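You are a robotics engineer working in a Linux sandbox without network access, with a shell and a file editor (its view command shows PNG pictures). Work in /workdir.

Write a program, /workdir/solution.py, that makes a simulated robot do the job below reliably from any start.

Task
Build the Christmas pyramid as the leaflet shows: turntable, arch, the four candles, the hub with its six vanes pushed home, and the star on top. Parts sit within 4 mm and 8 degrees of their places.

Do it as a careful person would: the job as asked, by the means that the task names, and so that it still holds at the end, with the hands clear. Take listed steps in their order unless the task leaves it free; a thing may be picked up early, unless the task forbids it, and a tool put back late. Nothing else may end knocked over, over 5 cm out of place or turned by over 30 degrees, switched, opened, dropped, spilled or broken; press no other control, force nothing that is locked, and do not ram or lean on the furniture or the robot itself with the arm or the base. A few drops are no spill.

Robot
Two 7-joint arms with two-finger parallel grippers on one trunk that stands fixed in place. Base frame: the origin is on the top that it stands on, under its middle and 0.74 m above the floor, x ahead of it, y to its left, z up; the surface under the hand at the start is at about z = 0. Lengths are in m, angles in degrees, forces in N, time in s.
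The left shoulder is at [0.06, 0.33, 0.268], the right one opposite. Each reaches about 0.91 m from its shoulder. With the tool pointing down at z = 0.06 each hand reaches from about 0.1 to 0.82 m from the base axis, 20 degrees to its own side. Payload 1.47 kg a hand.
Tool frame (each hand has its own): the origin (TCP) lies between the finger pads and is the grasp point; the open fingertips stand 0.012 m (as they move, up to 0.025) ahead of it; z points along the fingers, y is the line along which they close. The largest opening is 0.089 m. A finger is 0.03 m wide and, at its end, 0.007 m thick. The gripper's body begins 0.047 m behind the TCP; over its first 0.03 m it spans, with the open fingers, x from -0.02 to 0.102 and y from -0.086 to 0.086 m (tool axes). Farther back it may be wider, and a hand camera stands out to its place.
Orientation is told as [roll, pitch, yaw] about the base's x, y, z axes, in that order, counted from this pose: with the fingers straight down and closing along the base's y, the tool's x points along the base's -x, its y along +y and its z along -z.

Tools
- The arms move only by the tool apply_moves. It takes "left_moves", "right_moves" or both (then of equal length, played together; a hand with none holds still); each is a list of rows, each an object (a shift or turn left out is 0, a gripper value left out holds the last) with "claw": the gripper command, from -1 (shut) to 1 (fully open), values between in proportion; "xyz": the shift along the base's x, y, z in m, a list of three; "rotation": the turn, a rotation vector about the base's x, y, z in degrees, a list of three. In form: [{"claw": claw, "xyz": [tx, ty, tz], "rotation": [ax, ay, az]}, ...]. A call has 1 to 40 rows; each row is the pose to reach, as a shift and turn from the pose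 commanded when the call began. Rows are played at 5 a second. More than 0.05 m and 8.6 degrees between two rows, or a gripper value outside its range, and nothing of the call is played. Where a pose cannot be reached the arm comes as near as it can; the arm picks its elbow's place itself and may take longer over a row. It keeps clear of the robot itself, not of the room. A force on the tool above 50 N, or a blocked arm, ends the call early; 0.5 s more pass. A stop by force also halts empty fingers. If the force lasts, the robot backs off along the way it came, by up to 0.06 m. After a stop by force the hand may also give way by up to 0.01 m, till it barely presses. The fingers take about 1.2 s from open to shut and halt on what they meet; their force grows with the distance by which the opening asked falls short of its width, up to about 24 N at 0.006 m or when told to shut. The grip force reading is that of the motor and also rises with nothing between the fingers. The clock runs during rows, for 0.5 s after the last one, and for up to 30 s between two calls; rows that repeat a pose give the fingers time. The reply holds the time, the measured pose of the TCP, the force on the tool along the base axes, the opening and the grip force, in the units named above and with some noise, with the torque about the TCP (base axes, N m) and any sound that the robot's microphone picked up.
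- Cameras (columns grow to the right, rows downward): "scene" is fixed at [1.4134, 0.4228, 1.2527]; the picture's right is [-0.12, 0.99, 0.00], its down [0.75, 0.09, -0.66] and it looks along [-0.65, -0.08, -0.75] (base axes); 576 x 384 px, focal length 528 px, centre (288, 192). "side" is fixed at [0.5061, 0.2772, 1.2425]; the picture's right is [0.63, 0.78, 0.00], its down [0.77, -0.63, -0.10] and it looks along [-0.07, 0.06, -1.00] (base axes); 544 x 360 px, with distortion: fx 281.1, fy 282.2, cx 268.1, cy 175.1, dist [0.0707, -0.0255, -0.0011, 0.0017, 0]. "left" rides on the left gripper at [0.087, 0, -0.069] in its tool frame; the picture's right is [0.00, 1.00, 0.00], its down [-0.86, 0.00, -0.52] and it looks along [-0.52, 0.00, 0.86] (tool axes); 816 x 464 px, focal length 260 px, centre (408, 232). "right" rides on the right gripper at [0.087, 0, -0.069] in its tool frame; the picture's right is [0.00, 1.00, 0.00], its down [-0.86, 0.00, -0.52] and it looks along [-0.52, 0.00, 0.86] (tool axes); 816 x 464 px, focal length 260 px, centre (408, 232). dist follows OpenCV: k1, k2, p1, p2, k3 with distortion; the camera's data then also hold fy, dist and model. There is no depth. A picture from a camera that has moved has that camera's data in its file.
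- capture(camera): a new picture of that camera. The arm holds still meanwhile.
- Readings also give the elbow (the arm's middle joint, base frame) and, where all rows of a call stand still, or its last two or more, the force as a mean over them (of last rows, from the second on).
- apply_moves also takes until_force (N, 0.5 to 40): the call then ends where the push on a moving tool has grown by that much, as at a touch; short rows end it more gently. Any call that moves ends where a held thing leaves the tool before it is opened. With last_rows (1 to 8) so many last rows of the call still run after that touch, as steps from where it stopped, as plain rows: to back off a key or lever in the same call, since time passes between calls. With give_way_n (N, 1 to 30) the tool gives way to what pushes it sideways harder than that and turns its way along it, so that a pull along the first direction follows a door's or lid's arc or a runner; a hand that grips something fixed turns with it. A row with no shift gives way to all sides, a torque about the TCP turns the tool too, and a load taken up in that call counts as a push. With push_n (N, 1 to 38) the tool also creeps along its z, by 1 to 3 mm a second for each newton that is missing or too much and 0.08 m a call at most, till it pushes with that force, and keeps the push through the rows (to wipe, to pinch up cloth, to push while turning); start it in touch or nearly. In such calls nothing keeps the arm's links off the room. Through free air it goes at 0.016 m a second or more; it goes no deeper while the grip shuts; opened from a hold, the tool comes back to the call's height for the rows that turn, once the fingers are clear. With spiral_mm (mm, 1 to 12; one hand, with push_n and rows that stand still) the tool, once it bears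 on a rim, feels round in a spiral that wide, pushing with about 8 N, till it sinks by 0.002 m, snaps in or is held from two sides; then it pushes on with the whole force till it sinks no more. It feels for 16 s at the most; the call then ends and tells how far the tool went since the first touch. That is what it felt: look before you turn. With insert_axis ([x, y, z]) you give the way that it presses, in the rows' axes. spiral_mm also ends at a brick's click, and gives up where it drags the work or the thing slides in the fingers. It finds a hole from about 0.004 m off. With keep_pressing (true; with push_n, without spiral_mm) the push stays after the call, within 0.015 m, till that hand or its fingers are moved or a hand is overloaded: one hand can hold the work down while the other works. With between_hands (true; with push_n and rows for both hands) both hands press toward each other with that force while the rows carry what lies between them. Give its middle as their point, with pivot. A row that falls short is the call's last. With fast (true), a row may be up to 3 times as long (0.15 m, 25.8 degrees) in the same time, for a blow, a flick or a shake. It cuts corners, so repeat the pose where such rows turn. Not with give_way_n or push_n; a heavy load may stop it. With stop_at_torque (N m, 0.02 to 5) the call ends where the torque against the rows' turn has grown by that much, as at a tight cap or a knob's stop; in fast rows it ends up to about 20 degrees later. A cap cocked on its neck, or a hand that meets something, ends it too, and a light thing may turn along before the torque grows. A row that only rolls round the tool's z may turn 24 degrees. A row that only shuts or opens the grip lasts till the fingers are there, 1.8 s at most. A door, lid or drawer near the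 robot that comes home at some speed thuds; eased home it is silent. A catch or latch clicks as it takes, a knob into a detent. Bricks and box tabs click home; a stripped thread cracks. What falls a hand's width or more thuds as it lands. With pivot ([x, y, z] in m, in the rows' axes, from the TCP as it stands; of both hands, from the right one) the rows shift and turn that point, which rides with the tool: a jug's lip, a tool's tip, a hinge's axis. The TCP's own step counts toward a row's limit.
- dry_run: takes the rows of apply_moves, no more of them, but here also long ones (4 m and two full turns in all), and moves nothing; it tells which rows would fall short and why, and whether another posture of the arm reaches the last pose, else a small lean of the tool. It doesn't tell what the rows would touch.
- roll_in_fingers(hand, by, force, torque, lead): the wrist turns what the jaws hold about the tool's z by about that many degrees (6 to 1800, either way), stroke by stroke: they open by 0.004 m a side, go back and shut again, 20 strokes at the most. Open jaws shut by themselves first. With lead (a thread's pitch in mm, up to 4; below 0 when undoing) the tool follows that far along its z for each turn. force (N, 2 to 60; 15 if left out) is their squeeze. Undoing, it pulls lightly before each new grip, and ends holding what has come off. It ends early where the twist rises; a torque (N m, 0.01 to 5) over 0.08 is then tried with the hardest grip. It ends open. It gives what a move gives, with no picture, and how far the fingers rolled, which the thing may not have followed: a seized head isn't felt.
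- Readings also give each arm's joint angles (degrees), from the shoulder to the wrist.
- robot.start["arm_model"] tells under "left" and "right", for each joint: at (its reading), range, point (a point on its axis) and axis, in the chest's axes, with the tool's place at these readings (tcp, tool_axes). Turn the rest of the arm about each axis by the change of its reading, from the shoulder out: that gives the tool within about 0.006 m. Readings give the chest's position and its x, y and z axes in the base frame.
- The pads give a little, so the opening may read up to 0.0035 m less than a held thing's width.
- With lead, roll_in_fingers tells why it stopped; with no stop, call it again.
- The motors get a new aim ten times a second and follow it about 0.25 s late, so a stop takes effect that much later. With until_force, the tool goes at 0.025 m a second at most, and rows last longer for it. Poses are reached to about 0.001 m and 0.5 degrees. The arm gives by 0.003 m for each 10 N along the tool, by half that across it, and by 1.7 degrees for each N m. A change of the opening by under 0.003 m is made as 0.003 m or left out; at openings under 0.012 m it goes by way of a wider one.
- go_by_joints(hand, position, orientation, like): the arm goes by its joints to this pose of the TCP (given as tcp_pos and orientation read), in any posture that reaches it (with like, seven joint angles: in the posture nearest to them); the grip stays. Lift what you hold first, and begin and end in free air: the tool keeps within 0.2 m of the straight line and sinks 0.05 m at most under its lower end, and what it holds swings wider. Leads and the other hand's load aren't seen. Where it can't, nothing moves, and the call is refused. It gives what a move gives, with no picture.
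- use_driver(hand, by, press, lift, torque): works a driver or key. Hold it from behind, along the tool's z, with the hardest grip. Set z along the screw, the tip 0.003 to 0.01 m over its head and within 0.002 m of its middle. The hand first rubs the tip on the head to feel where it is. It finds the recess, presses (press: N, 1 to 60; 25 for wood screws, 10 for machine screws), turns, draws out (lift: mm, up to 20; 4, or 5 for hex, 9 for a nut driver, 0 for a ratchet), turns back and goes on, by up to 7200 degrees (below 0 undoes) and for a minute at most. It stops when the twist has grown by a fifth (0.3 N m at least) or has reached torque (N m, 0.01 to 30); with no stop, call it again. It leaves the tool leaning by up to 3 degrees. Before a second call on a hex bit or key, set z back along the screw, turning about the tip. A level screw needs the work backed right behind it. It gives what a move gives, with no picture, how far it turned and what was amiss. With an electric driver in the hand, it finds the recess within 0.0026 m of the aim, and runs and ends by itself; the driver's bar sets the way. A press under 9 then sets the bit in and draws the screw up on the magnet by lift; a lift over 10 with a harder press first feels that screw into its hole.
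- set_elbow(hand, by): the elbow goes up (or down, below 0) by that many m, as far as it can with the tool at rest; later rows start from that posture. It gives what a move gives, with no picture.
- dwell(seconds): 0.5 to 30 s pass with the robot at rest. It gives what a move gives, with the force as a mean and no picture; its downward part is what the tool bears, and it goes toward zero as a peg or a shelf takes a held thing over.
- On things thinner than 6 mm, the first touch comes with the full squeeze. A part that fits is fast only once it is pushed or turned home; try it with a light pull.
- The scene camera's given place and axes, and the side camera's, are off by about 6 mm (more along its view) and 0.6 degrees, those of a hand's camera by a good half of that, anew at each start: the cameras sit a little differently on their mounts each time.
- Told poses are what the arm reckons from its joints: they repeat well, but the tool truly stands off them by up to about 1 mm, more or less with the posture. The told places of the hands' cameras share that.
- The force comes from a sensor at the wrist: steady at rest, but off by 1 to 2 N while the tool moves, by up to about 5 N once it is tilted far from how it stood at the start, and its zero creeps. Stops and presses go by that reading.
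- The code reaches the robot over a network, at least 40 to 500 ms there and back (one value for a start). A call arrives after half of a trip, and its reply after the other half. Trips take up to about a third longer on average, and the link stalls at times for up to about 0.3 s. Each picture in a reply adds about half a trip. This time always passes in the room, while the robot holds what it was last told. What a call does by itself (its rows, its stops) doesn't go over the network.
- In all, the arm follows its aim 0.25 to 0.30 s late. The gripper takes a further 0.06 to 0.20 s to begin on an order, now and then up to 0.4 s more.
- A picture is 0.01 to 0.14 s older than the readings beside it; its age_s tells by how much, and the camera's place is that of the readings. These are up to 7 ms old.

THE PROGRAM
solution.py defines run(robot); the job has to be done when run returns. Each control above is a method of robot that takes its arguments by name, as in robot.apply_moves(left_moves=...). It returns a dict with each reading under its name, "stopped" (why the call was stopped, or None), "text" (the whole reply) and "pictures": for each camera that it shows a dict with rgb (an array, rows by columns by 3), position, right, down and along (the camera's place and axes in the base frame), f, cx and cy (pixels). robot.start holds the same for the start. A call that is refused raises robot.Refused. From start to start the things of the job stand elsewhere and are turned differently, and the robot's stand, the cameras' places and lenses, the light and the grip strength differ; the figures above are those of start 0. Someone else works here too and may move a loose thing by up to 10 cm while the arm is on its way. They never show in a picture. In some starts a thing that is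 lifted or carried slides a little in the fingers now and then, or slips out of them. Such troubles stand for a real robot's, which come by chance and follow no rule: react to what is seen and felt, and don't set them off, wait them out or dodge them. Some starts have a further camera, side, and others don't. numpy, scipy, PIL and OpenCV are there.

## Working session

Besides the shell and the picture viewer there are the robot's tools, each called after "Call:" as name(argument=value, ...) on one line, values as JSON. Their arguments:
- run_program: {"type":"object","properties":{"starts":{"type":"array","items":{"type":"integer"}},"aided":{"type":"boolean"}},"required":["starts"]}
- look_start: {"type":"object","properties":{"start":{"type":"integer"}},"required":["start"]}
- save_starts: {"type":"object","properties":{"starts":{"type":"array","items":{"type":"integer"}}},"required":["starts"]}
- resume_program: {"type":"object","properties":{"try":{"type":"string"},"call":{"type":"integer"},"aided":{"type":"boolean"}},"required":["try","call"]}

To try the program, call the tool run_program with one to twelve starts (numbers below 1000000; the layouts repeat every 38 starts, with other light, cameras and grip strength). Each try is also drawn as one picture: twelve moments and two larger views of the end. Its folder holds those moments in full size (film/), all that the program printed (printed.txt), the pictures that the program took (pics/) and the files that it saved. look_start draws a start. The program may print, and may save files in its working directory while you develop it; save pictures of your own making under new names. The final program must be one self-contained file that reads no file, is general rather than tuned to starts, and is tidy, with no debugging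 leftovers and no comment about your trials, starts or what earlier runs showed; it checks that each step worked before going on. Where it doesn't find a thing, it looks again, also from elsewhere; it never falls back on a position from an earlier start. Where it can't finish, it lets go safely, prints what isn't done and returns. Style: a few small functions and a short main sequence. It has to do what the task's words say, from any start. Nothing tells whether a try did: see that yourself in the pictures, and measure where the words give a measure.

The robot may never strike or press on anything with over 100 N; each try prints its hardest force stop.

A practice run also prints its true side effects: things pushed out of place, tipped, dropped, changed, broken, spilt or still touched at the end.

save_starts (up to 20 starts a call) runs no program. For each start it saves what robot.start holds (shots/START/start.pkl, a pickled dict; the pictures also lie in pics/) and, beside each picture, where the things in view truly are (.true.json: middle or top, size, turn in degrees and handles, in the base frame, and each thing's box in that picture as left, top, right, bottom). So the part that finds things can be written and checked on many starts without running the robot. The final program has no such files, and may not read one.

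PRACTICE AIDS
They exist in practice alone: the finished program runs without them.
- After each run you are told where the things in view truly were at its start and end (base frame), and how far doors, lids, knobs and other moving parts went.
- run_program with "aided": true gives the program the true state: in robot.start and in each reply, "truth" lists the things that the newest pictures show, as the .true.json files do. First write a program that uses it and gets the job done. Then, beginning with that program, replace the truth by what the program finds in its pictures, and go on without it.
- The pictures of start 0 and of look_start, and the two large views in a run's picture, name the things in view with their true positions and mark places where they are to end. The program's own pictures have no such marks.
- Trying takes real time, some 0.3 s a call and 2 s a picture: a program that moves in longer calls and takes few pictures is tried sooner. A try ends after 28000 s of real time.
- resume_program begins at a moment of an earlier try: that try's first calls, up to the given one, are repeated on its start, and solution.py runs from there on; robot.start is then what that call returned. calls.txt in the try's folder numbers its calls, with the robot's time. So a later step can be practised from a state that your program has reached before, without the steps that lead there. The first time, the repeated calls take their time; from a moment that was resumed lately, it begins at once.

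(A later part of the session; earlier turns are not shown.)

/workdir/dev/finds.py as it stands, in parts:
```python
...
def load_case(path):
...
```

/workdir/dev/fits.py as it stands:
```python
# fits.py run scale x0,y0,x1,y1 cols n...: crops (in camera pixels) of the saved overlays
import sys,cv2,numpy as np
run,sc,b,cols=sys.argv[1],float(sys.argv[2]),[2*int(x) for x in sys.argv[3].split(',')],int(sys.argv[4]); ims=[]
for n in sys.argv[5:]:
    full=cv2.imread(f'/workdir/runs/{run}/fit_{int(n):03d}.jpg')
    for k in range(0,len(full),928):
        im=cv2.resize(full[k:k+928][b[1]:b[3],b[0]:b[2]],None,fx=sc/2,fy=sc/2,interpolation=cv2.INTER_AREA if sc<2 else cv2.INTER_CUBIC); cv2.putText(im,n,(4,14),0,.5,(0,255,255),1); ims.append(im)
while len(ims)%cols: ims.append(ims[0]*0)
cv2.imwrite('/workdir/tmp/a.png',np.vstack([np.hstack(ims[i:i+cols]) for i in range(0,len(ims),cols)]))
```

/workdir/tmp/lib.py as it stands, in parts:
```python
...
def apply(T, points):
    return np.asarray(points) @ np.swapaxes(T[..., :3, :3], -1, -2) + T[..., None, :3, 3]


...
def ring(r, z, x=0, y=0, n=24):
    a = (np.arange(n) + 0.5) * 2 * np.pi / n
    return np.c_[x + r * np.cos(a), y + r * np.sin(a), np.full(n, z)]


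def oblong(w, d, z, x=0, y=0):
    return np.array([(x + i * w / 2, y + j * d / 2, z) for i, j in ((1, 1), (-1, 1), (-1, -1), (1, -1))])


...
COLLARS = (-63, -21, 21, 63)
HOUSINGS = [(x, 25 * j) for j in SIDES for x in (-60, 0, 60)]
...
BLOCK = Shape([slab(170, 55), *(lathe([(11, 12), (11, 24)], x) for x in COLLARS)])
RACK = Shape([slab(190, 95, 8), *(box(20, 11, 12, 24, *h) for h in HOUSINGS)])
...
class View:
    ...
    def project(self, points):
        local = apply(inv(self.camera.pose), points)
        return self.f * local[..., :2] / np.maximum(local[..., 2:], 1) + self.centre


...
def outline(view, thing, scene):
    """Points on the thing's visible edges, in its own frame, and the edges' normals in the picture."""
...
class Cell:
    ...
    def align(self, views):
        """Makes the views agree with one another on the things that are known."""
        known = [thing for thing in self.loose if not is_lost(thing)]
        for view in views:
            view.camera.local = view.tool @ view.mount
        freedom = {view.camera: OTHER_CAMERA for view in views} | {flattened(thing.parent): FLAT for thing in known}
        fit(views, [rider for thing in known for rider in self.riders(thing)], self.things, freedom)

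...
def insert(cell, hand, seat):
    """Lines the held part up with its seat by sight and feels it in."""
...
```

View /workdir/tmp/a.png

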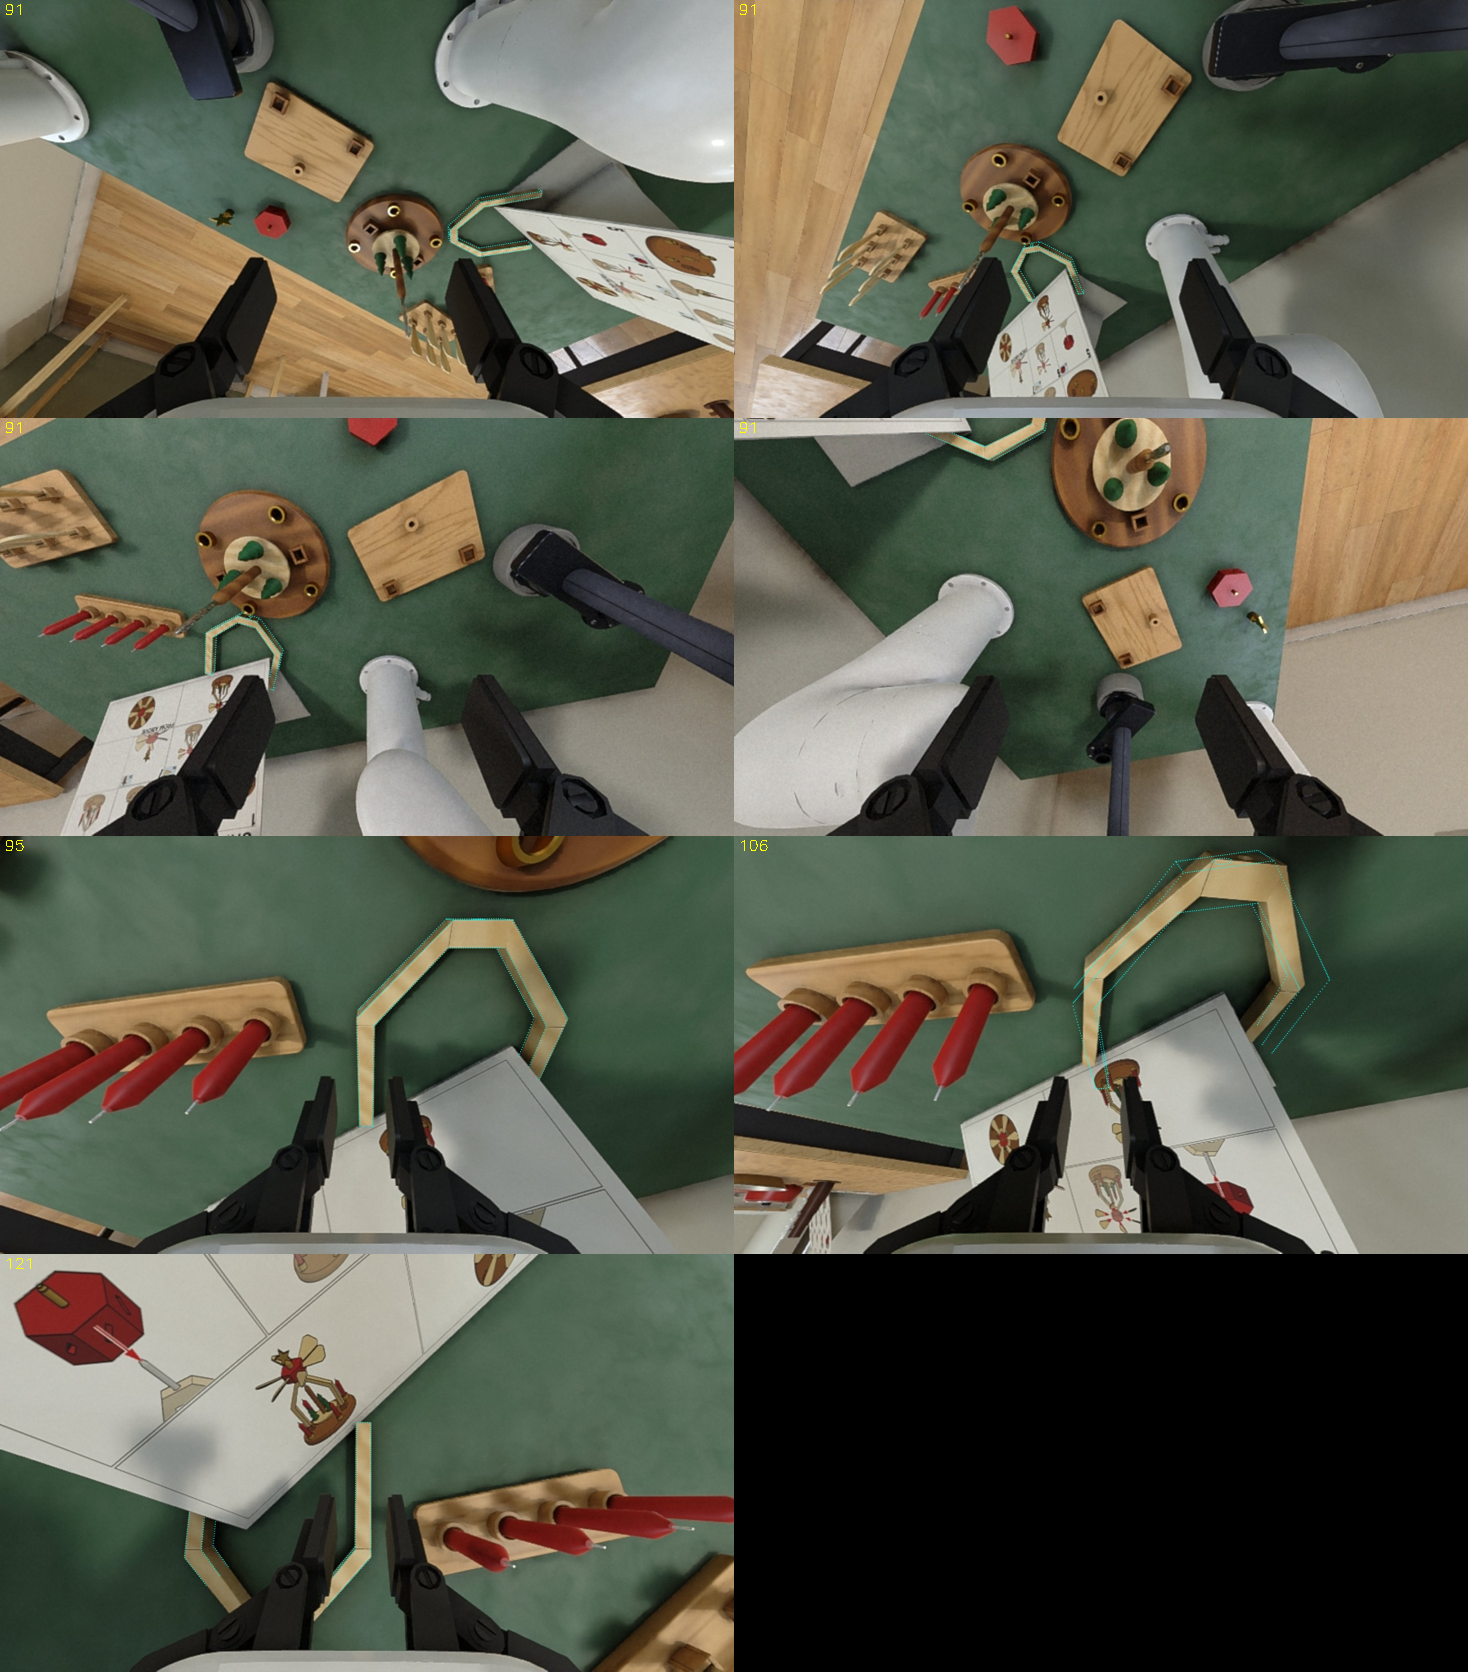

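```bash
cd /workdir && grep -vE "^      maybe|^   watch|^   off" runs/037_start1002/log.txt | awk '/DROP vane/{c++} c>=1' | sed -n '1,75p' | cut -c1-200
```

```text
DROP vane [728.42 430.91  89.11]
   [211 843s/2.4] apply_m left t=409.9 [728.3 429.  167.3] [-0.5, 0.2, -134.0] F [-0.5, 0.2, 0.0] w 16.8  heard: thud
   [212 846s/3.1] apply_m left t=411.2 [728.3 429.1 167.3] [-0.5, 0.2, -134.0] F [-0.6, 0.2, 0.1] w 0.0  
Trying again, as the vane slipped out of the fingers.
   [213 848s/2.0] apply_m right t=412.4 [399.7 237.3 240.7] [-0.3, 0.0, -140.2] F [-0.1, 0.1, 0.3] w 76.4  
   [214 851s/2.6] apply_m right t=415.1 [399.6 237.4 285.3] [-0.3, 0.0, -140.2] F [0.0, 0.2, 0.1] w 76.4  
   [215 854s/3.7] go_by_j right t=418.4 [ 370.6 -383.4  390.6] [-0.1, 0.0, 151.3] F [0.0, 0.3, 0.0] w 76.4 [-10 -30   0 118   0  92  19] 
   [216 860s/5.1] go_by_j left t=422.6 [692.6 381.9 320.2] [-0.3, -0.1, 53.7] F [-0.4, 0.4, 0.0] w 0.0 [  -6   38    4   49   -2   93 -130] 
   [217 862s/2.3] apply_m left t=424.7 [692.7 381.7 319.9] [-0.1, 0.0, 53.7] F [-0.4, 0.1, 0.0] w 88.8  
   [218 864s/2.1] capture left
   [219 871s/6.9] go_by_j left t=431.0 [680.3 465.7 320.4] [0.0, -0.1, -36.6] F [-0.7, 0.2, -0.1] w 88.8 [-11  38  -2  48   2  94 130] 
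   [220 873s/1.7] capture left
   [221 876s/2.9] go_by_j left t=433.5 [317.6 510.4 390.3] [-0.1, 0.0, -24.8] F [-0.3, 0.2, 0.3] w 88.8 [-35 -30   0 118   0  92 120] 
   [222 878s/2.3] go_by_j left t=435.4 [450.3 399.4 319.6] [0.0, 0.0, -9.9] F [-0.4, 0.1, -0.1] w 88.8 [-71 -27  48 118  20  82 142] 
   [223 880s/1.7] capture left
   [224 883s/2.8] go_by_j left t=437.9 [479.9 339.6 319.7] [0.1, 0.0, -100.0] F [-0.6, 0.3, 0.1] w 88.8 [ -2 -12   0 114   0  77  79] 
   [225 884s/1.6] capture left
find vane [  728.33   430.11 -9999.  ] 0.0 0 4
   see vane 0.00 [  728.3   430.1 -9999. ] y0.0 t0.0 e[    1.3    35.1 -9976. ]
   [226 900s/8.5] go_by_j left t=448.0 [329.8 249.8 319.9] [-0.1, -0.1, -170.2] F [-0.4, 0.3, 0.2] w 88.8 [-19 -44  24 135  16  87   8] 
   [227 902s/1.9] capture left
   [228 905s/2.7] go_by_j left t=450.9 [470.1 330.  320.2] [-0.1, 0.2, 100.0] F [-0.5, 0.1, 0.0] w 88.8 [ -2 -14   2 116   0  77 -80] 
   [229 907s/1.6] capture left
   [230 909s/2.4] go_by_j left t=453.5 [319.  509.9 390.5] [-0.1, -0.2, 134.4] F [-0.4, 0.1, -0.1] w 88.8 [-33 -30  -1 118  -1  92 -80] 
   [231 913s/3.8] go_by_j right t=457.3 [399.9  39.5 320.5] [0.0, -0.2, 100.1] F [0.0, 0.2, 0.5] w 76.4 [ 41   4   7  97   0  79 128] 
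   [232 914s/1.2] apply_m right t=458.6 [400.3  39.8 320.2] [0.0, -0.1, 100.1] F [0.2, 0.4, 0.1] w 88.8  
   [233 916s/1.5] capture right
   [234 918s/2.5] go_by_j right t=461.3 [300.1 -79.5 319.5] [0.0, 0.0, 140.2] F [0.0, 0.3, 0.3] w 88.8 [ 45 -26   1 126   0  79  86] 
   [235 920s/1.5] capture right
find vane [604.05 470.59   1.49] -40.3 26 8
   see vane 0.50 [604.1 470.6   1.5] y-40.3 t90.0 e[-74.8 103.8 -53.5]
{-15: 9999, 0: 9999, 15: 9999, 30: 491, 45: 388, 60: 378, 75: 362, 90: 362}
   [236 955s/17.0] apply_m right t=480.1 [300.2 -79.4 320.5] [0.0, 0.0, 140.2] F [-0.3, 0.2, 0.0] w 75.9  
   [237 959s/4.3] go_by_j right t=483.5 [400.4 237.8 270.8] [-0.2, -0.1, -80.0] F [-0.1, 0.2, 0.3] w 75.9 [ 59  45   0  44   0  91 -41] 
   [238 961s/1.7] capture right
   see hub 0.83 [399.7 236.8 197.6] y-170.1 t0.4 e[-0.3 -1.1 -0.4] | turntable 0.73 [399.7 237.5  22. ] y75.3 t0.1 e[-0.2  0.6  0. ] | base 0.68 [399.7 237.2  -0. ] y-134.9 t0.1 e[-0.3  0.2  0.5]
   [239 964s/2.2] apply_m right t=485.7 [400.  237.7 252.9] [-0.1, -0.1, -80.0] F [-0.1, 0.3, 0.3] w 75.9  
   [240 967s/2.9] apply_m right t=488.4 [399.6 236.9 240.3] [-0.1, -0.1, -80.0] F [-0.1, 0.0, 0.3] w 75.9  
   [241 971s/3.8] apply_m right t=490.4 [399.7 236.8 240.5] [-0.1, -0.1, -80.0] F [0.0, 0.0, 0.6] w 56.0  
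   [242 974s/3.3] apply_m right t=491.7 [399.5 236.4 240.5] [0.0, 0.4, -70.2] F [0.0, 0.2, 0.5] w 56.0  
===== vane
nothing suits
   [243 1000s/16.8] apply_m right t=502.2 [399.5 236.1 240.5] [0.0, 0.4, -70.2] F [-0.1, 0.2, 0.2] w 76.4  
   [244 1003s/2.8] apply_m right t=505.1 [399.8 235.9 285.3] [0.0, 0.4, -70.2] F [-0.1, -0.1, 0.2] w 76.4  
nothing suits
   [245 1009s/4.6] go_by_j right t=508.9 [ 369.3 -385.   390.2] [0.1, 0.1, -139.8] F [-0.2, 0.4, 0.2] w 76.4 [ -9 -30  -1 118   0  92 -50] 
   [246 1013s/3.5] apply_m left t=511.8 [318.1 510.8 390.1] [-0.1, -0.2, 134.4] F [-0.5, 0.2, 0.1] w 0.0  
Trying again, as the left hand can't get there.
{-15: 9999, 0: 9999, 15: 286, 30: 241, 45: 160, 60: 152, 75: 147, 90: 9999}
   [247 1021s/5.9] go_by_j right t=516.8 [400.1 236.  271. ] [0.0, -0.1, -130.4] F [-0.3, 0.0, 0.1] w 76.4 [58 44  2 46 -1 90 10] 
   [248 1023s/1.8] capture right
   see hub 0.76 [399.1 236.7 197.3] y-160.1 t0.2 e[-0.  -0.3 -0.7] | turntable 0.70 [399.8 237.3  21.9] y75.4 t0.2 e[ 0.1  0.5 -0.1] | base 0.72 [399.8 236.9  -0.1] y-134.9 t0.1 e[-0.2 -0.1  0.4]
   [249 1026s/2.9] apply_m right t=519.8 [398.9 237.6 252.5] [0.0, -0.1, -130.3] F [-0.2, 0.1, 0.2] w 76.4  
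   [250 1029s/3.1] apply_m right t=522.4 [398.4 237.6 240.4] [0.0, -0.1, -130.3] F [-0.1, -0.1, 0.0] w 76.4  
   [251 1033s/3.6] apply_m right t=524.5 [398.8 237.2 240.1] [0.0, -0.1, -130.3] F [0.0, 0.1, 0.4] w 56.0  
   [252 1036s/3.3] apply_m right t=525.8 [398.8 237.2 240.1] [-0.1, -0.1, -140.0] F [-0.1, 0.3, -0.1] w 56.0  
===== vane
choose vane left 146 pitch 0 grip 0 pad [ 0. 10.] 4
   [253 1039s/3.2] apply_m left t=527.1 [318.1 510.7 390. ] [-0.1, -0.2, 134.4] F [-0.5, 0.2, 0.0] w 24.9  
   [254 1049s/9.0] go_by_j left t=530.5 [700.  370.1 149.5] [-0.1, -0.1, -145.6] F [-0.6, 0.3, -0.2] w 24.9 [-11  38  11  76  -7  66  35] 
   [255 1050s/1.9] capture left
   see vane 0.62 [699.6 371.4  11.9] y-145.4 t4.9 e[-1.  -0.2 -0.3] | vane rack 0.66 [713.9 350.9  -0.1] y-145.3 t0.1 e[ 0.9  0.9 -1.1]
   [256 1056s/5.5] apply_m left t=533.4 [699.1 371.1 113.8] [-0.1, -0.1, -145.2] F [-0.4, 0.3, 0.1] w 24.9  
   [257 1058s/1.4] capture left
   see vane 0.64 [699.2 371.5  11.3] y-145.4 t4.1 e[-0.7  0.4 -0.8] | vane rack 0.67 [713.4 350.9  -0.6] y-145.4 t0.1 e[ 0.4  0.9 -1.6]
   [258 1065s/6.7] apply_m left t=536.8 [699.3 371.6  89.1] [-0.1, -0.1, -145.2] F [-0.4, 0.3, 0.2] w 24.9  
   [259 1069s/3.8] apply_m left t=538.3 [699.3 371.6  89.2] [-0.1, -0.1, -145.2] F [-0.5, 0.2, 0.1] w 3.1  
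   [260 1077s/8.0] apply_m left t=541.0 [701.3 372.4 129. ] [-0.1, -2.0, -145.7] F [-0.6, 0.2, -0.2] w 3.1  
DROP vane [698.93 370.95  51.05]
   [261 1081s/4.1] apply_m left t=542.7 [701.4 373.2 128.8] [0.1, -2.1, -145.7] F [-0.6, 0.3, 0.0] w 16.8  
   [262 1084s/2.8] apply_m left t=543.9 [701.4 373.2 128.8] [0.1, -2.1, -145.7] F [-0.5, 0.2, 0.1] w 0.0  
Trying again, as the vane slipped out of the fingers.
   [263 1086s/2.0] apply_m right t=545.2 [398.8 237.2 240.1] [-0.1, -0.1, -139.9] F [-0.2, 0.3, -0.1] w 76.4  
   [264 1089s/3.1] apply_m right t=548.1 [399.3 237.1 284.6] [-0.1, -0.1, -139.9] F [0.0, 0.1, 0.5] w 76.4  
   [265 1092s/2.8] go_by_j right t=550.6 [ 369.2 -384.8  390.5] [0.0, 0.0, 151.0] F [-0.1, -0.2, 0.0] w 76.4 [-10 -30   0 118   0  92  19] 
```

```bash
cd /workdir && cat dev/cases.py dev/finds.py dev/fake.py; ls cases | wc -l
```

```text
# cases.py run...: replays a try with its own program and stores each search (scene, views, truth) as a test case
import sys,os,pickle,io,contextlib,importlib.util,numpy as np
os.environ['DRAW']='0'
sys.path.insert(0,'/workdir/dev'); from rec import load
class Loose:
    class Refused(Exception): pass
    def __init__(s,run): s.start,c=load(run); s.old=[x for x in c if not isinstance(x[2],str)]; s.last=s.start; s.truth=s.start['truth']; s.n=0
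    def __getattr__(s,name):
        def call(**kw):
            while name!='go_by_joints' and s.old[0][0]=='go_by_joints': s.old.pop(0)
            if s.old[0][0]!=name:
                if name=='go_by_joints': return {**s.last,'stopped':None}
                raise SystemExit(f'differs {name} {s.old[0][0]} {len(s.old)}')
            rep=s.old.pop(0)[2]; s.truth=rep.get('truth',s.truth); s.n+=1
            if name!='capture': s.last=rep
            return rep
        return call
for run in sys.argv[1:]:
    os.makedirs('/tmp/replay',exist_ok=True); os.chdir('/tmp/replay')
    spec=importlib.util.spec_from_file_location('old',f'/workdir/runs/{run}/solution.py'); m=importlib.util.module_from_spec(spec); spec.loader.exec_module(m)
    find0=m.Cell.find; count={}; search0=m.Cell.search; N=[0]
    def search(self,thing,*a,**k): N[0]+=1; return search0(self,thing,*a,**k)
    def find(self,thing,views,upright):
        if not upright or thing.shape is m.STAR and len(views)>9:
            name=m.NAMES[thing.shape]; seen={}
            for rep in truths[-len(views):]:
                for t in rep:
                    if t['name'].endswith(name): seen[tuple(np.round(t['centre'],2))]=t
            known=[m.apply(t.pose,[t.shape.centre])[0] for t in self.things if t.shape is thing.shape and not m.is_lost(t)]
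            true=[t for t in seen.values() if all(np.linalg.norm(np.array(t['centre'])*1000-k)>8 for k in known)]
            pickle.dump(dict(things=[(t.pose,self.things.index(t.holder) if t.holder else None) for t in self.things],lost=self.things.index(thing),table=self.table,upright=upright,true=true[-1:],gains={i:next((h.gains for h in self.hands if h.mount is v.mount),1) for i,v in enumerate(views)} if hasattr(self.left,'gains') else {},
              views=[(v.picture,v.camera.pose,[(p.pose,p.shape.solids) for p in v.robot_parts]) for v in views]),open(f'/workdir/cases/{run}_{N[0]:02d}_{name.replace(" ","")}.pkl','wb'))
        return find0(self,thing,views,upright)
    m.Cell.find,m.Cell.search=find,search; truths=[]; look0=m.Hand.look
    def look(self): v=look0(self); truths.append(self.cell.robot.truth); return v
    m.Hand.look=look
    if getattr(m,'DROP',0)=='mixed':
        if int(load(run)[0]['left_joint angles'][0]*10)%2: m.DROP,m.ONLY={'vane':4},tuple(m.NAMES.values())
        else: m.DROP,m.ONLY=dict(turntable=1,arch=1,candle=2,hub=1,star=1),('turntable','arch','candle','hub','star')
    try:
        with contextlib.redirect_stdout(open('/tmp/replay/log%s.txt'%run,'w')): m.plain_run(Loose(run))
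    except (SystemExit,IndexError) as e: print(run,'stopped',e)
# finds.py [-v] [-n views] case...: runs the present finder on stored cases
import sys,pickle,io,contextlib,time,os; sys.path.insert(0,'/workdir/tmp')
import lib; from lib import *
np.set_printoptions(precision=1, suppress=True, linewidth=200)
lib.report=lambda *a:0
class R: start=pickle.load(open('/workdir/shots/0/start.pkl','rb'))
def load_case(path):
    c=pickle.load(open(path,'rb')); cell=Cell(R); cell.table=c['table']
    for t,(T,h) in list(zip(cell.things,c['things']))[1:]:
        if h is None: t.parent=Frame(shift(*T[:2,3],T[2,3] if T[2,3]<-999 else 0)); t.local=inv(t.parent.pose)@T
    for t,(T,h) in list(zip(cell.things,c['things']))[1:]:
        if h is not None:
            S=[s for s in cell.homes.get(t.shape,[])+cell.seats[t.shape] if s.holder is cell.things[h]]
            t.parent=min(S,key=lambda s:norm((s.pose-T)[:3,3])); t.local=inv(t.parent.pose)@T
    views=[]
    for pic,cam,parts in c['views']:
        v=View(pic,CAMERA,c.get("gains",{}).get(len(views),1),[Frame(T,shape=Shape(s)) for T,s in parts]); v.camera.local=cam; v.mount=inv(v.tool)@cam; views.append(v)
    return cell,cell.things[c['lost']],views,c
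if __name__=='__main__':
  args=[a for a in sys.argv[1:] if a!='-v']
  for path in args:
    cell,thing,views,c=load_case(path); true=np.array(c['true'][0]['centre'])*1000 if c['true'] else np.zeros(3); res=[]
    for n in [*range(9 if c['upright'] else 4,len(views),4),len(views)]:
        t=time.time()
        with contextlib.redirect_stdout(sys.stdout if '-v' in sys.argv else (out:=io.StringIO())): ok=cell.find(thing,views[:n],c['upright'])
        res.append(f"{n}:{time.time()-t:.0f}s")
        if ok: res.append(f"err {apply(thing.pose,[thing.shape.centre])[0]-true} tilt {tilt_of(thing.pose):.0f} low {apply(thing.pose,thing.shape.points)[:,2].min():.1f} {"socket" if thing.holder else ""} support {support(views[:n],[thing],cell.things):.2f}"); break
    print(os.path.basename(path)[:-4],true,c['true'] and c['true'][0]['tilt'],*res,'' if ok else 'NOT FOUND',flush=True)
# kinematic stand-in: true places, no pictures; checks that the planner finds its way in every layout
import sys,time,pickle,io,contextlib,traceback; sys.path.insert(0,'/workdir/dev'); sys.path.insert(0,'/workdir/tmp')
import lib; from lib import *; from truth import truth
np.set_printoptions(precision=1, suppress=True, linewidth=200)
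class Fake:
    class Refused(Exception): pass
    def __init__(s,k):
        s.start=pickle.load(open(f'/workdir/shots/{k}/start.pkl','rb')); s.k=k; s.t=0; s.n=0; s.worst=[]; s.car={}
        s.L={h:Linkage(s.start,h) for h in('left','right')}; s.q={h:np.array(s.start[h+'_joint angles']) for h in s.L}; s.w={h:88.7 for h in s.L}
        s.start={**s.start,**s.reply()}
    def reply(s):
        r={'stopped':None}
        for h in s.L:
            T=s.L[h].forward(s.q[h])[0]
            r[h+'_tcp_pos']=T[:3,3]/1000; r[h+'_orientation']=Rotation.from_matrix((T@DOWN)[:3,:3]).as_euler('xyz',degrees=True); r[h+'_joint angles']=s.q[h]; r[h+'_width']=s.w[h]/1000; r[h+'_force']=[0,0,0]
        return r
    def go_by_joints(s,hand,position,orientation,like):
        H=[h for h in s.cell.hands if h.name==hand][0] if hasattr(s,'cell') else None
        if H and H.held:
            P=s.L[hand].forward(np.linspace(s.q[hand],like,20))[:,:3,3]; s.car.setdefault(H.held,[]).append((P[:,2].max(),inset(s.cell.table,P).min()))
        s.t+=np.abs(s.q[hand]-like).max()/45+1; s.n+=1; s.q[hand]=np.array(like)
        if VERB: print('     go',hand,np.round(like),np.array(position)*1000)
        return s.reply()
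    def apply_moves(s,**kw):
        for h in s.L:
            rows=kw.get(h+'_moves',[]); T0=s.L[h].forward(s.q[h])[0]
            for r in rows:
                if 'claw' in r: s.w[h]=(r['claw']+1)/2*89 or WIDTH[0]
                if 'xyz' in r:
                    c=T0[:3,3]+np.array(kw.get('pivot',(0,0,0)))*1000; G=pose(c+np.array(r['xyz'])*1000,r['rotation'])@shift(*-c)@T0
                    q,ok=s.L[h].inverse(G,s.q[h]); s.q[h]=q[0]
                    if not ok[0]: s.worst.append('short '+h)
            s.t+=len(rows)*.2+.25
        s.n+=1
        return s.reply()
WIDTH=[0]; take0=lib.take
def take(hand,part,grasp): WIDTH[0]=grasp.grip.width; take0(hand,part,grasp)
lib.take=take
def survey(self):
    T=truth(self.robot.k); self.robot.cell=self
    T.setdefault('pyramid base',[{'centre':[.364,.201] if self.robot.k==23 else [.4,.237],'yaw':45,'foot_top_z':[0]}]); T.setdefault('leaflet',[{'centre':[.64,.781],'yaw':53,'foot_top_z':[0]}])
    f=lambda t:shift(*(np.array(t['centre'][:2])*1000),t['foot_top_z'][0]*1000)@turn(z=t['yaw'])
    for hand in self.hands:
        for x,y,yaw in SURVEY[hand.name]:
            if not list(self.views_from([(hand,x,y,yaw)])): print('{noview',hand.name,x,y,yaw)
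    for thing in self.loose:
        n=NAMES[thing.shape]
        if thing.shape is RACK:
            P=np.array([t['centre'] for t in T['pyramid vane']])*1000; yaw=T['pyramid vane'][0]['yaw']+90; thing.parent.local=shift(*P.mean(0)[:2])@turn(z=yaw)
        elif thing.shape is BLOCK:
            P=np.array([t['centre'] for t in T['pyramid candle']])*1000; thing.parent.local=shift(*P.mean(0)[:2])@turn(z=T['pyramid candle'][0]['yaw'])
        elif thing.shape is BOARD:
            thing.parent.local=f(T['pyramid arch'][0])@shift(0,-45,-12)
        else: thing.parent.local=f(T[[k for k in T if k.endswith(n)][0]][0])
    self.table=np.array([(996,600),(852,744),(380,920),(-20,520),(-100,280),(-84,-248),(-20,-304),(156,-328),(996,520)],np.float32)
    if hasattr(self,'surveyed'): self.surveyed()
Cell.survey=survey; Cell.check=Cell.glance=lambda *a,**k:[]; Hand.look=lambda s:1
VERB='-v' in sys.argv
if __name__=='__main__':
  for k in map(int,[a for a in sys.argv[1:] if a!='-v']):
    r=Fake(k); t=time.time(); out=io.StringIO(); err=''
    try:
        with contextlib.redirect_stdout(sys.stdout if VERB else out): lib.run(r)
    except Exception: err=traceback.format_exc()
    L=out.getvalue().split('\n')
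    print(k,f'{time.time()-t:.0f}s sim {r.t:.0f} n {r.n}',' '.join(l.split()[1][:2]+l.split()[2][0].upper()+l.split()[3]+('' if l.split()[5]=='0' else '/'+l.split()[5])+('' if l.split()[7]=='0' else '*') for l in L if l.startswith('choose')),'W',max([int(l.split()[1]) for l in L if l.startswith('   watch')]+[0]),list(dict.fromkeys(l[:60] for l in L if l.startswith(('{no','Not','Trying')))),set(r.worst) or '',err,'Z',sorted(int(np.max(c,0)[0]) for c in r.car.values())[-4:],'in',sorted(int(np.min(c,0)[1]) for c in r.car.values())[:4],flush=True)
53
```

```bash
cd /workdir && for r in 1002 1011 1016; do echo == $r; grep -vE "^      maybe|^   watch|^   off|^   \[|^\{" runs/037_start$r/log.txt | awk '/DROP vane/{c++} c>=1' | grep -vE "^   see (hub|star)|^   height|^   seated" | awk '/^   see/{if(prev !~ /^find/) {prev=$0; next}} {print; prev=$0}' | cut -c1-130; done | head -230
```

```text
== 1002
DROP vane [728.42 430.91  89.11]
Trying again, as the vane slipped out of the fingers.
find vane [  728.33   430.11 -9999.  ] 0.0 0 4
   see vane 0.00 [  728.3   430.1 -9999. ] y0.0 t0.0 e[    1.3    35.1 -9976. ]
find vane [604.05 470.59   1.49] -40.3 26 8
   see vane 0.50 [604.1 470.6   1.5] y-40.3 t90.0 e[-74.8 103.8 -53.5]
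===== vane
nothing suits
nothing suits
Trying again, as the left hand can't get there.
===== vane
choose vane left 146 pitch 0 grip 0 pad [ 0. 10.] 4
DROP vane [698.93 370.95  51.05]
Trying again, as the vane slipped out of the fingers.
find vane [700.97 371.41  13.02] 36.3 16 4
   see vane 0.52 [701.  371.4  13. ] y36.3 t7.7 e[0.7 0.1 0.6]
===== vane
choose vane left 147 pitch 0 grip 0 pad [ 0. 10.] 4
===== vane
choose vane left 133 pitch 0 grip 0 pad [ 0. 10.] 4
DROP vane [649.67 336.92  52.79]
Trying again, as the vane slipped out of the fingers.
find vane [692.34 420.78  15.02] -123.7 48 4
   see vane 0.60 [692.3 420.8  15. ] y-123.7 t82.9 e[1.  0.6 1.4]
===== vane
nothing suits
nothing suits
Trying again, as the vane could not be taken from where it was.
find vane [677.55 439.64   5.14] -123.1 86 4
   see vane 0.70 [677.6 439.6   5.1] y-123.1 t74.0 e[0.1 0.5 1. ]
===== vane
choose vane left 145 pitch 10 grip 0 pad [ 0. 10.] 10
DROP vane [638.81 476.87 209.78]
Trying again, as the vane slipped out of the fingers.
find vane [705.48 472.8    1.53] 32.0 162 4
   see vane 0.92 [705.5 472.8   1.5] y32.0 t90.0 e[ 0.7  0.3 -0.5]
===== vane
choose vane left 406 pitch 70 grip 1 pad [12.   22.35] 36
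===== vane
choose vane left 133 pitch 0 grip 0 pad [ 0. 10.] 4
===== vane
choose vane left 142 pitch 0 grip 0 pad [ 0. 10.] 4
===== vane
nothing suits
nothing suits
Trying again, as the left hand can't get there.
===== vane
nothing suits
nothing suits
Trying again, as the left hand can't get there.
===== vane
choose vane left 418 pitch 70 grip 1 pad [-8.4  18.65] 48
Trying again, as the vane is not where it was.
find vane [601.57 366.26   4.22] 148.3 70 4
   see vane 0.67 [601.6 366.3   4.2] y148.3 t81.1 e[  2.9  32.5 -44.1]
      glance vane rack 0.16
===== vane
nothing suits
choose vane left 355 pitch 80 grip 0 pad [ 0.   19.24] 108
      glance vane rack 0.09
Trying again, as the vane rack is not where it was.
find vane rack [698.94 362.15  -0.15] -153.6 514 4
   see vane rack 0.64 [698.9 362.2  -0.1] y-153.6 t0.0 e
===== vane
nothing suits
nothing suits
Trying again, as the left hand can't get there.
===== vane
nothing suits
nothing suits
Trying again, as the left hand can't get there.
===== vane
nothing suits
choose vane left 493 pitch 70 grip 0 pad [12.  23.2] 76
Trying again, as the vane slipped out of the fingers.
find vane [667.28 455.07   1.31] -127.3 91 4
   see vane 0.72 [667.3 455.1   1.3] y-127.3 t73.2 e[-1.6  0.2 -1.3]
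===== vane
nothing suits
nothing suits
Trying again, as the vane could not be taken from where it was.
find vane [667.36 455.68   2.72] -127.9 88 4
   see vane 0.71 [667.4 455.7   2.7] y-127.9 t73.9 e[-0.4  0.7 -0.4]
===== vane
nothing suits
nothing suits
Trying again, as the left hand can't get there.
===== vane
nothing suits
nothing suits
Trying again, as the vane could not be taken from where it was.
find vane [667.48 456.52   2.77] 51.5 91 4
   see vane 0.71 [667.5 456.5   2.8] y51.5 t73.6 e[-0.4  0.4  0.9]
===== star
choose star left 43 pitch 0 grip 0 pad [ 0. 10.] 10
The pyramid is built.
== 1011
DROP vane [611.17 214.45  95.34]
Trying again, as the vane slipped out of the fingers.
find vane [618.36 220.32  39.68] 37.1 49 4
   see vane 0.62 [618.4 220.3  39.7] y37.1 t105.3 e[ 0.5 -0.6  0.3]
===== vane
choose vane left 354 pitch 50 grip 0 pad [ 0. 10.] 21
Trying again, as the left arm finds no way.
===== vane
choose vane left 120 pitch 0 grip 0 pad [ 0. 10.] 4
DROP vane [695.28 452.08 410.21]
Trying again, as the vane slipped out of the fingers.
find vane [576.94 469.93   1.5 ] -31.6 22 4
   see vane 0.56 [576.9 469.9   1.5] y-31.6 t90.0 e[-76.6 145.3 -53.5]
===== vane
nothing suits
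nothing suits
Trying again, as the left hand can't get there.
===== vane
choose vane left 112 pitch 0 grip 0 pad [ 0. 10.] 4
DROP vane [707.11 284.64  51.69]
Trying again, as the vane slipped out of the fingers.
find vane [700.17 486.21   1.51] -79.7 99 4
   see vane 0.90 [700.2 486.2   1.5] y-79.7 t90.0 e[ 0.5 -1.1 -0.5]
===== vane
nothing suits
choose vane left 452 pitch 100 grip 1 pad [-12.    22.35] 82
Trying again, as the vane could not be taken from where it was.
find vane [660.13 609.93   1.52] -179.8 108 4
   see vane 0.89 [660.1 609.9   1.5] y-179.8 t90.0 e[ 0.2 -1.1 -0.5]
===== vane
choose vane left 148 pitch 0 grip 0 pad [ 0. 10.] 4
DROP vane [579.81 253.33  51.25]
Trying again, as the vane slipped out of the fingers.
find vane [707.22 283.45  13.54] 36.1 14 4
   see vane 0.52 [707.2 283.5  13.5] y36.1 t6.1 e[-0.5 -0.9  1.3]
===== vane
choose vane left 174 pitch 0 grip 1 pad [ 0. 10.] 77
===== vane
choose vane left 112 pitch 0 grip 0 pad [ 0. 10.] 4
===== vane
choose vane left 104 pitch 0 grip 0 pad [ 0. 10.] 4
===== vane
nothing suits
choose vane left 185 pitch 100 grip 0 pad [ 0. 10.] 174
Trying again, as the vane could not be taken from where it was.
find vane [  822.05   408.09 -9999.  ] 0.0 0 4
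   see vane 0.00 [  822.    408.1 -9999. ] y0.0 t0.0 e[  162.   -159.9 -9958. ]
find vane [578.36 255.03  11.16] -143.9 40 8
   see vane 0.49 [578.4 255.   11.2] y-143.9 t1.6 e[-2.5 -0.1 -0.9]
===== vane
choose vane left 153 pitch 30 grip 0 pad [ 0. 10.] 85
===== vane
nothing suits
nothing suits
Trying again, as the left hand can't get there.
===== vane
nothing suits
nothing suits
Trying again, as the left hand can't get there.
===== vane
choose vane left 405 pitch 40 grip 1 pad [-12.    22.35] 35
   REFUSED go_by_joints it found no way there; nothing moved
===== vane
nothing suits
nothing suits
Trying again, as the left hand can't get there.
===== vane
nothing suits
nothing suits
Trying again, as the left hand can't get there.
===== vane
nothing suits
nothing suits
Trying again, as the left hand can't get there.
===== star
choose star right 50 pitch 0 grip 0 pad [ 0. 10.] 16
      glance star 0.4
The pyramid is built.
== 1016
DROP vane [548.97 627.81 252.25]
Trying again, as the vane slipped out of the fingers.
find vane [  549.37   627.31 -9999.  ] 0.0 0 4
   see vane 0.00 [  549.4   627.3 -9999. ] y0.0 t0.0 e[   11.4   -12.7 -9993. ]
find vane [484.21 510.98   1.48] 139.1 15 8
   see vane 0.44 [484.2 511.    1.5] y139.1 t90.0 e[ -81.9 -161.5  -35.5]
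===== vane
nothing suits
nothing suits
Trying again, as the left hand can't get there.
===== vane
choose vane left 151 pitch 0 grip 0 pad [ 0. 10.] 69
DROP vane [626.82 355.7   51.79]
Trying again, as the vane slipped out of the fingers.
find vane [626.97 353.99  12.95] 21.7 18 4
   see vane 0.54 [627. 354.  13.] y21.7 t1.9 e[ 0.2 -0.8  0.9]
===== vane
choose vane left 171 pitch 0 grip 0 pad [ 0. 10.] 68
===== vane
choose vane left 151 pitch 10 grip 0 pad [ 0. 10.] 61
DROP vane [504.48 381.78  66.54]
Trying again, as the vane slipped out of the fingers.
find vane [499.63 393.05   3.62] 22.0 123 4
   see vane 0.82 [499.6 393.1   3.6] y22.0 t86.1 e[ 1.1  0.  -0.5]
===== vane
nothing suits
choose vane left 502 pitch 110 grip 1 pad [12.   22.35] 26
Trying again, as the vane did not come between the fingers.
find vane [509.51 394.07   1.55] 4.6 129 4
   see vane 0.85 [509.5 394.1   1.5] y4.6 t90.0 e[ 0.9  0.2 -0.5]
===== vane
choose vane left 133 pitch 0 grip 0 pad [ 0. 10.] 4
DROP vane [700.9  332.69  51.07]
Trying again, as the vane slipped out of the fingers.
find vane [701.65 331.19  12.57] 21.7 41 4
   see vane 0.63 [701.6 331.2  12.6] y21.7 t2.4 e[ 0.2 -1.5  0.5]
===== vane
choose vane left 190 pitch 0 grip 0 pad [ 0. 10.] 73
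===== vane
choose vane left 143 pitch 0 grip 0 pad [ 0. 10.] 4
===== vane
choose vane left 157 pitch 10 grip 0 pad [ 0. 10.] 75
===== vane
nothing suits
nothing suits
Trying again, as the left hand can't get there.
===== vane
nothing suits
nothing suits
Trying again, as the left hand can't get there.
===== vane
nothing suits
nothing suits
```

```bash
cd /workdir && (OMP_NUM_THREADS=1 python dev/cases.py 037_start1002 037_start1013 > tmp/c1.txt 2>&1 &  OMP_NUM_THREADS=1 python dev/cases.py 037_start1011 037_start1016 > tmp/c2.txt 2>&1 &) ; grep -n -B8 "^find vane \[576.94\|^find vane \[484.21" runs/037_start1011/log.txt runs/037_start1016/log.txt | grep -E "capture|find" | cut -c1-120; python dev/fits.py 037_start1002 0.6 0,0,816,464 3 235
```

```text
runs/037_start1011/log.txt:399:find vane [576.94 469.93   1.5 ] -31.6 22 4
runs/037_start1016/log.txt:351:find vane [484.21 510.98   1.48] 139.1 15 8
```

View /workdir/tmp/a.png

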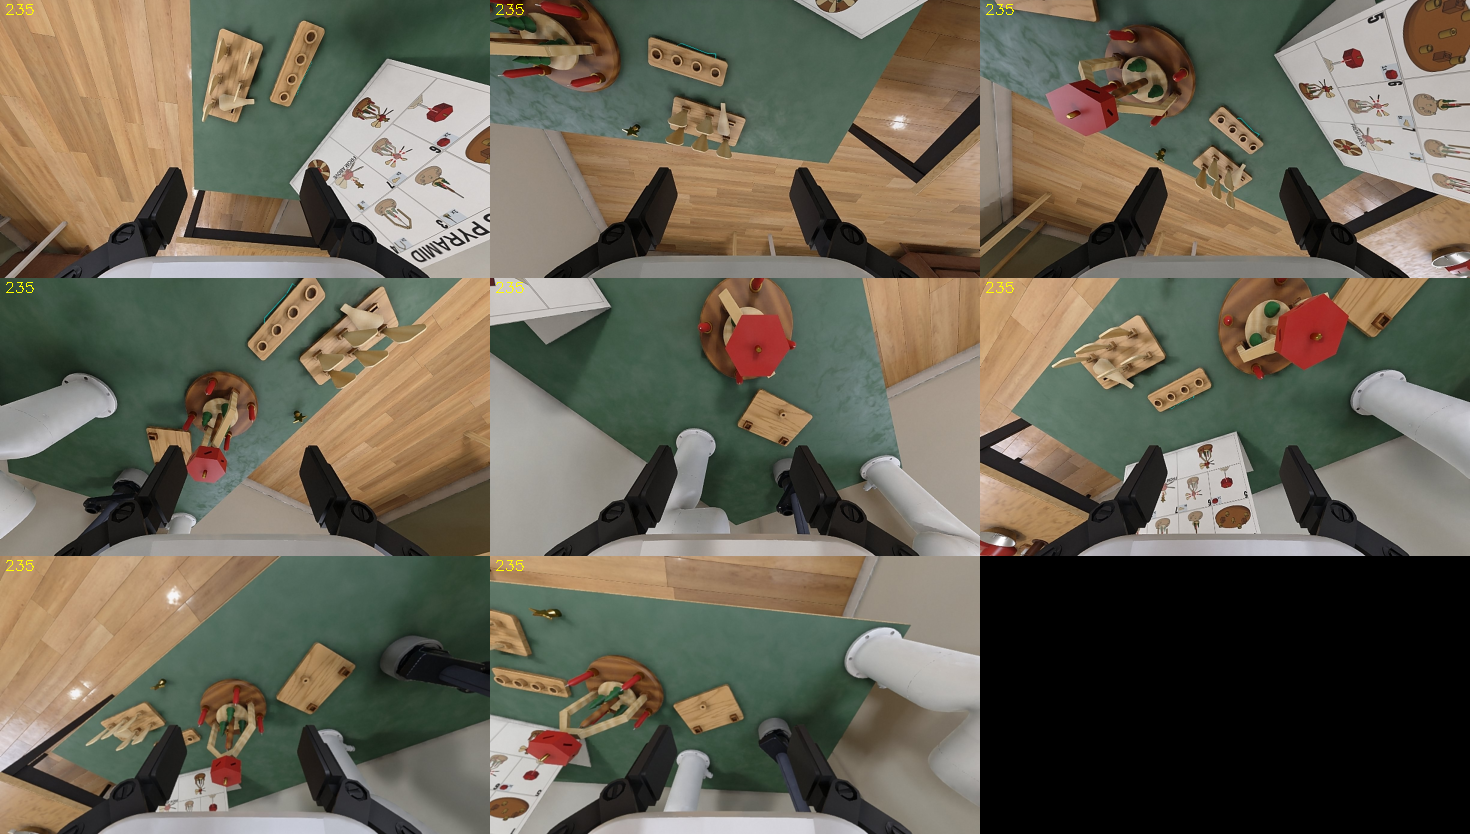

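```bash
cd /workdir && python - <<'E'
import cv2,numpy as np
f=cv2.imread('runs/037_start1002/fit_235.jpg')
ims=[f[0*928+60:0*928+460,620:1120],f[1*928+90:1*928+490,480:980],f[3*928:3*928+400,800:1300],f[5*928+100:5*928+500,260:760]]
cv2.imwrite('tmp/a.png',np.vstack([np.hstack(ims[:2]),np.hstack(ims[2:])]).repeat(1,0))
E
grep -n "maybe" runs/037_start1002/log.txt | head -30; cat tmp/c1.txt tmp/c2.txt; ls cases | grep 037
```

```text
326:      maybe [599.34 402.98  30.1 ] 80 359 0.23
327:      maybe [565.51 381.49  27.96] 78 368 0.27
328:      maybe [566.66 383.26  34.48] 96 374 0.22
329:      maybe [591.8  398.44  33.77] 84 366 0.21
330:      maybe [602.75 405.99  26.49] 78 358 0.2
331:      maybe [608.45 408.51  26.5 ] 79 357 0.19
332:      maybe [609.86 409.13  26.65] 79 357 0.2
333:      maybe [579.4  387.38  26.49] 78 362 0.21
346:      maybe [609.18 407.56  26.47] 78 524 0.2
347:      maybe [567.71 379.59  26.5 ] 78 563 0.18
348:      maybe [586.67 392.3   26.56] 78 549 0.2
349:      maybe [574.25 397.87  12.39] 85 273 0.28
350:      maybe [576.22 437.82   1.48] 90 214 0.5
351:      maybe [568.19 380.14  26.63] 79 564 0.19
352:      maybe [596.   398.99  26.76] 79 540 0.18
353:      maybe [582.58 389.61  26.48] 78 524 0.19
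411:      maybe [696.88 368.44  51.19] 5 208 0.44
412:      maybe [695.45 369.09  55.5 ] 7 212 0.52
413:      maybe [695.69 369.09  55.63] 8 212 0.52
414:      maybe [727.66 395.31  20.38] 83 335 0.49
415:      maybe [605.41 406.77  26.48] 78 347 0.23
416:      maybe [727.7  395.32  20.3 ] 83 335 0.49
417:      maybe [608.94 409.14  26.74] 79 347 0.21
418:      maybe [582.31 392.92  26.51] 78 345 0.19
501:      maybe [648.41 339.3   56.95] 4 192 0.56
502:      maybe [648.62 339.21  55.65] 4 190 0.56
503:      maybe [648.48 339.27  55.65] 4 189 0.56
504:      maybe [648.53 339.29  55.61] 4 189 0.56
505:      maybe [648.44 339.32  55.64] 4 188 0.56
506:      maybe [726.07 394.61  20.25] 83 321 0.6
```

View /workdir/tmp/a.png

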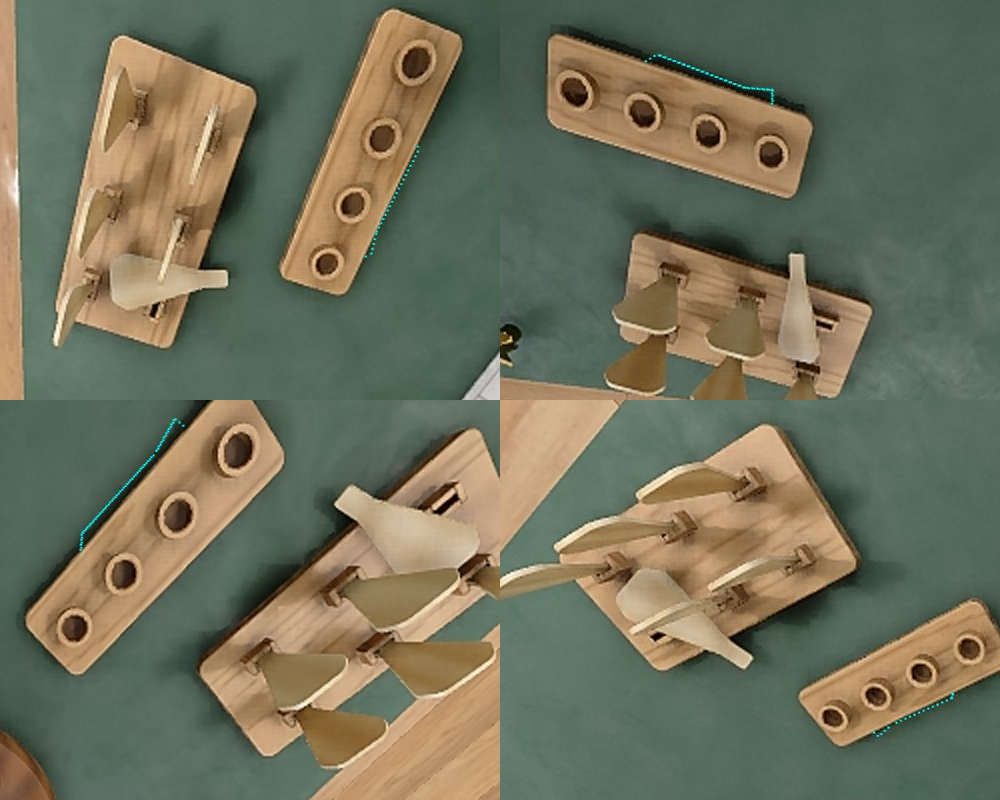

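```bash
cd /workdir && sleep 420; cat tmp/c1.txt tmp/c2.txt; ls cases | grep 037 | tr '\n' ' '; pgrep -f cases.py; cat tmp/show.py tmp/recall.py
```

```text
037_start1002_09_vane.pkl 037_start1002_10_vane.pkl 037_start1002_11_vane.pkl 037_start1002_12_vane.pkl 037_start1002_13_vane.pkl 037_start1002_14_vane.pkl 037_start1002_15_vanerack.pkl 037_start1002_16_vane.pkl 037_start1002_17_vane.pkl 037_start1011_09_vane.pkl 037_start1011_10_vane.pkl 037_start1011_11_vane.pkl 037_start1011_12_vane.pkl 037_start1011_13_vane.pkl 037_start1011_14_vane.pkl 037_start1016_09_turntable.pkl 12234
12235
import sys; sys.path.insert(0,'/workdir/dev')
from finds import *
cell,thing,views,c=load_case(sys.argv[1]); views=views[:int(sys.argv[2])]; ok=cell.find(thing,views,c['upright'])
ims=[]; centre=apply(thing.pose,[thing.shape.centre]) if ok else np.array([c['true'][0]['centre']])*1000
for v in views:
    im=cv2.resize(np.asarray(v.picture['rgb']),None,fx=2,fy=2,interpolation=cv2.INTER_CUBIC)
    for _,t,p,n in outlines([v],[thing],cell.things):
        for q in (v.project(apply(t.pose,p))+.5)*2-.5: cv2.circle(im,(int(q[0]*16),int(q[1]*16)),8,(0,255,255),-1,cv2.LINE_AA,4)
    q=v.project(centre)[0]*2; ims.append(cv2.getRectSubPix(im,(320,320),tuple(np.clip(q,0,2000).astype(float))))
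while len(ims)%4: ims.append(ims[0]*0)
cv2.imwrite('/workdir/tmp/a.png',np.vstack([np.hstack(ims[i:i+4]) for i in range(0,len(ims),4)])[...,::-1])
import sys; sys.path.insert(0,'/workdir/dev')
from finds import *
exec(os.environ.get('PATCH',''))
for path in sys.argv[2:]:
    cell,thing,views,c=load_case(path); true=np.array(c['true'][0]['centre'])*1000; res=[]; t=time.time()
    for k in range(int(sys.argv[1])):
        cell.lose(thing)
        with contextlib.redirect_stdout(out:=io.StringIO()): ok=cell.find(thing,views[:4],False)
        res.append(f"{out.getvalue().split()[-2]}({norm(apply(thing.pose,[thing.shape.centre])[0]-true):.0f})" if ok else '-')
    print(os.path.basename(path)[:-4],*res,f'{(time.time()-t)/len(res):.0f}s',flush=True)
```

```bash
cd /workdir && cat > tmp/marks.py <<'E'
import sys; sys.path.insert(0,'/workdir/dev')
from finds import *
cell,thing,views,c=load_case('cases/037_start1002_16_vane.pkl'); cell.align(views)
ims=[]
for v in views[:4]:
  for t in cell.things:
    if t.shape in (BLOCK,RACK):
        im=cv2.resize(np.asarray(v.picture['rgb']),None,fx=4,fy=4,interpolation=cv2.INTER_CUBIC)
        P=np.vstack([ring(7.5,24,x) for x in COLLARS]) if t.shape is BLOCK else np.vstack([np.linspace(o,np.roll(o,1,0),6).reshape(-1,3) for o in (oblong(12.6,3.6,24,*h) for h in HOUSINGS)])
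        for q in (v.project(apply(t.pose,np.vstack([P,outline(v,t,cell.things)[0]])))+.5)*4-.5: cv2.circle(im,(int(q[0]*16),int(q[1]*16)),12,(0,255,255),-1,cv2.LINE_AA,4)
        q=v.project(apply(t.pose,[t.shape.centre]))[0]*4; ims.append(cv2.getRectSubPix(im,(640,640),tuple(np.clip(q,0,4000).astype(float))))
cv2.imwrite('/workdir/tmp/a.png',np.vstack([np.hstack(ims[i:i+2]) for i in range(0,4,2)])[...,::-1])
E
OMP_NUM_THREADS=1 python tmp/marks.py
```

```text
(no output)
```

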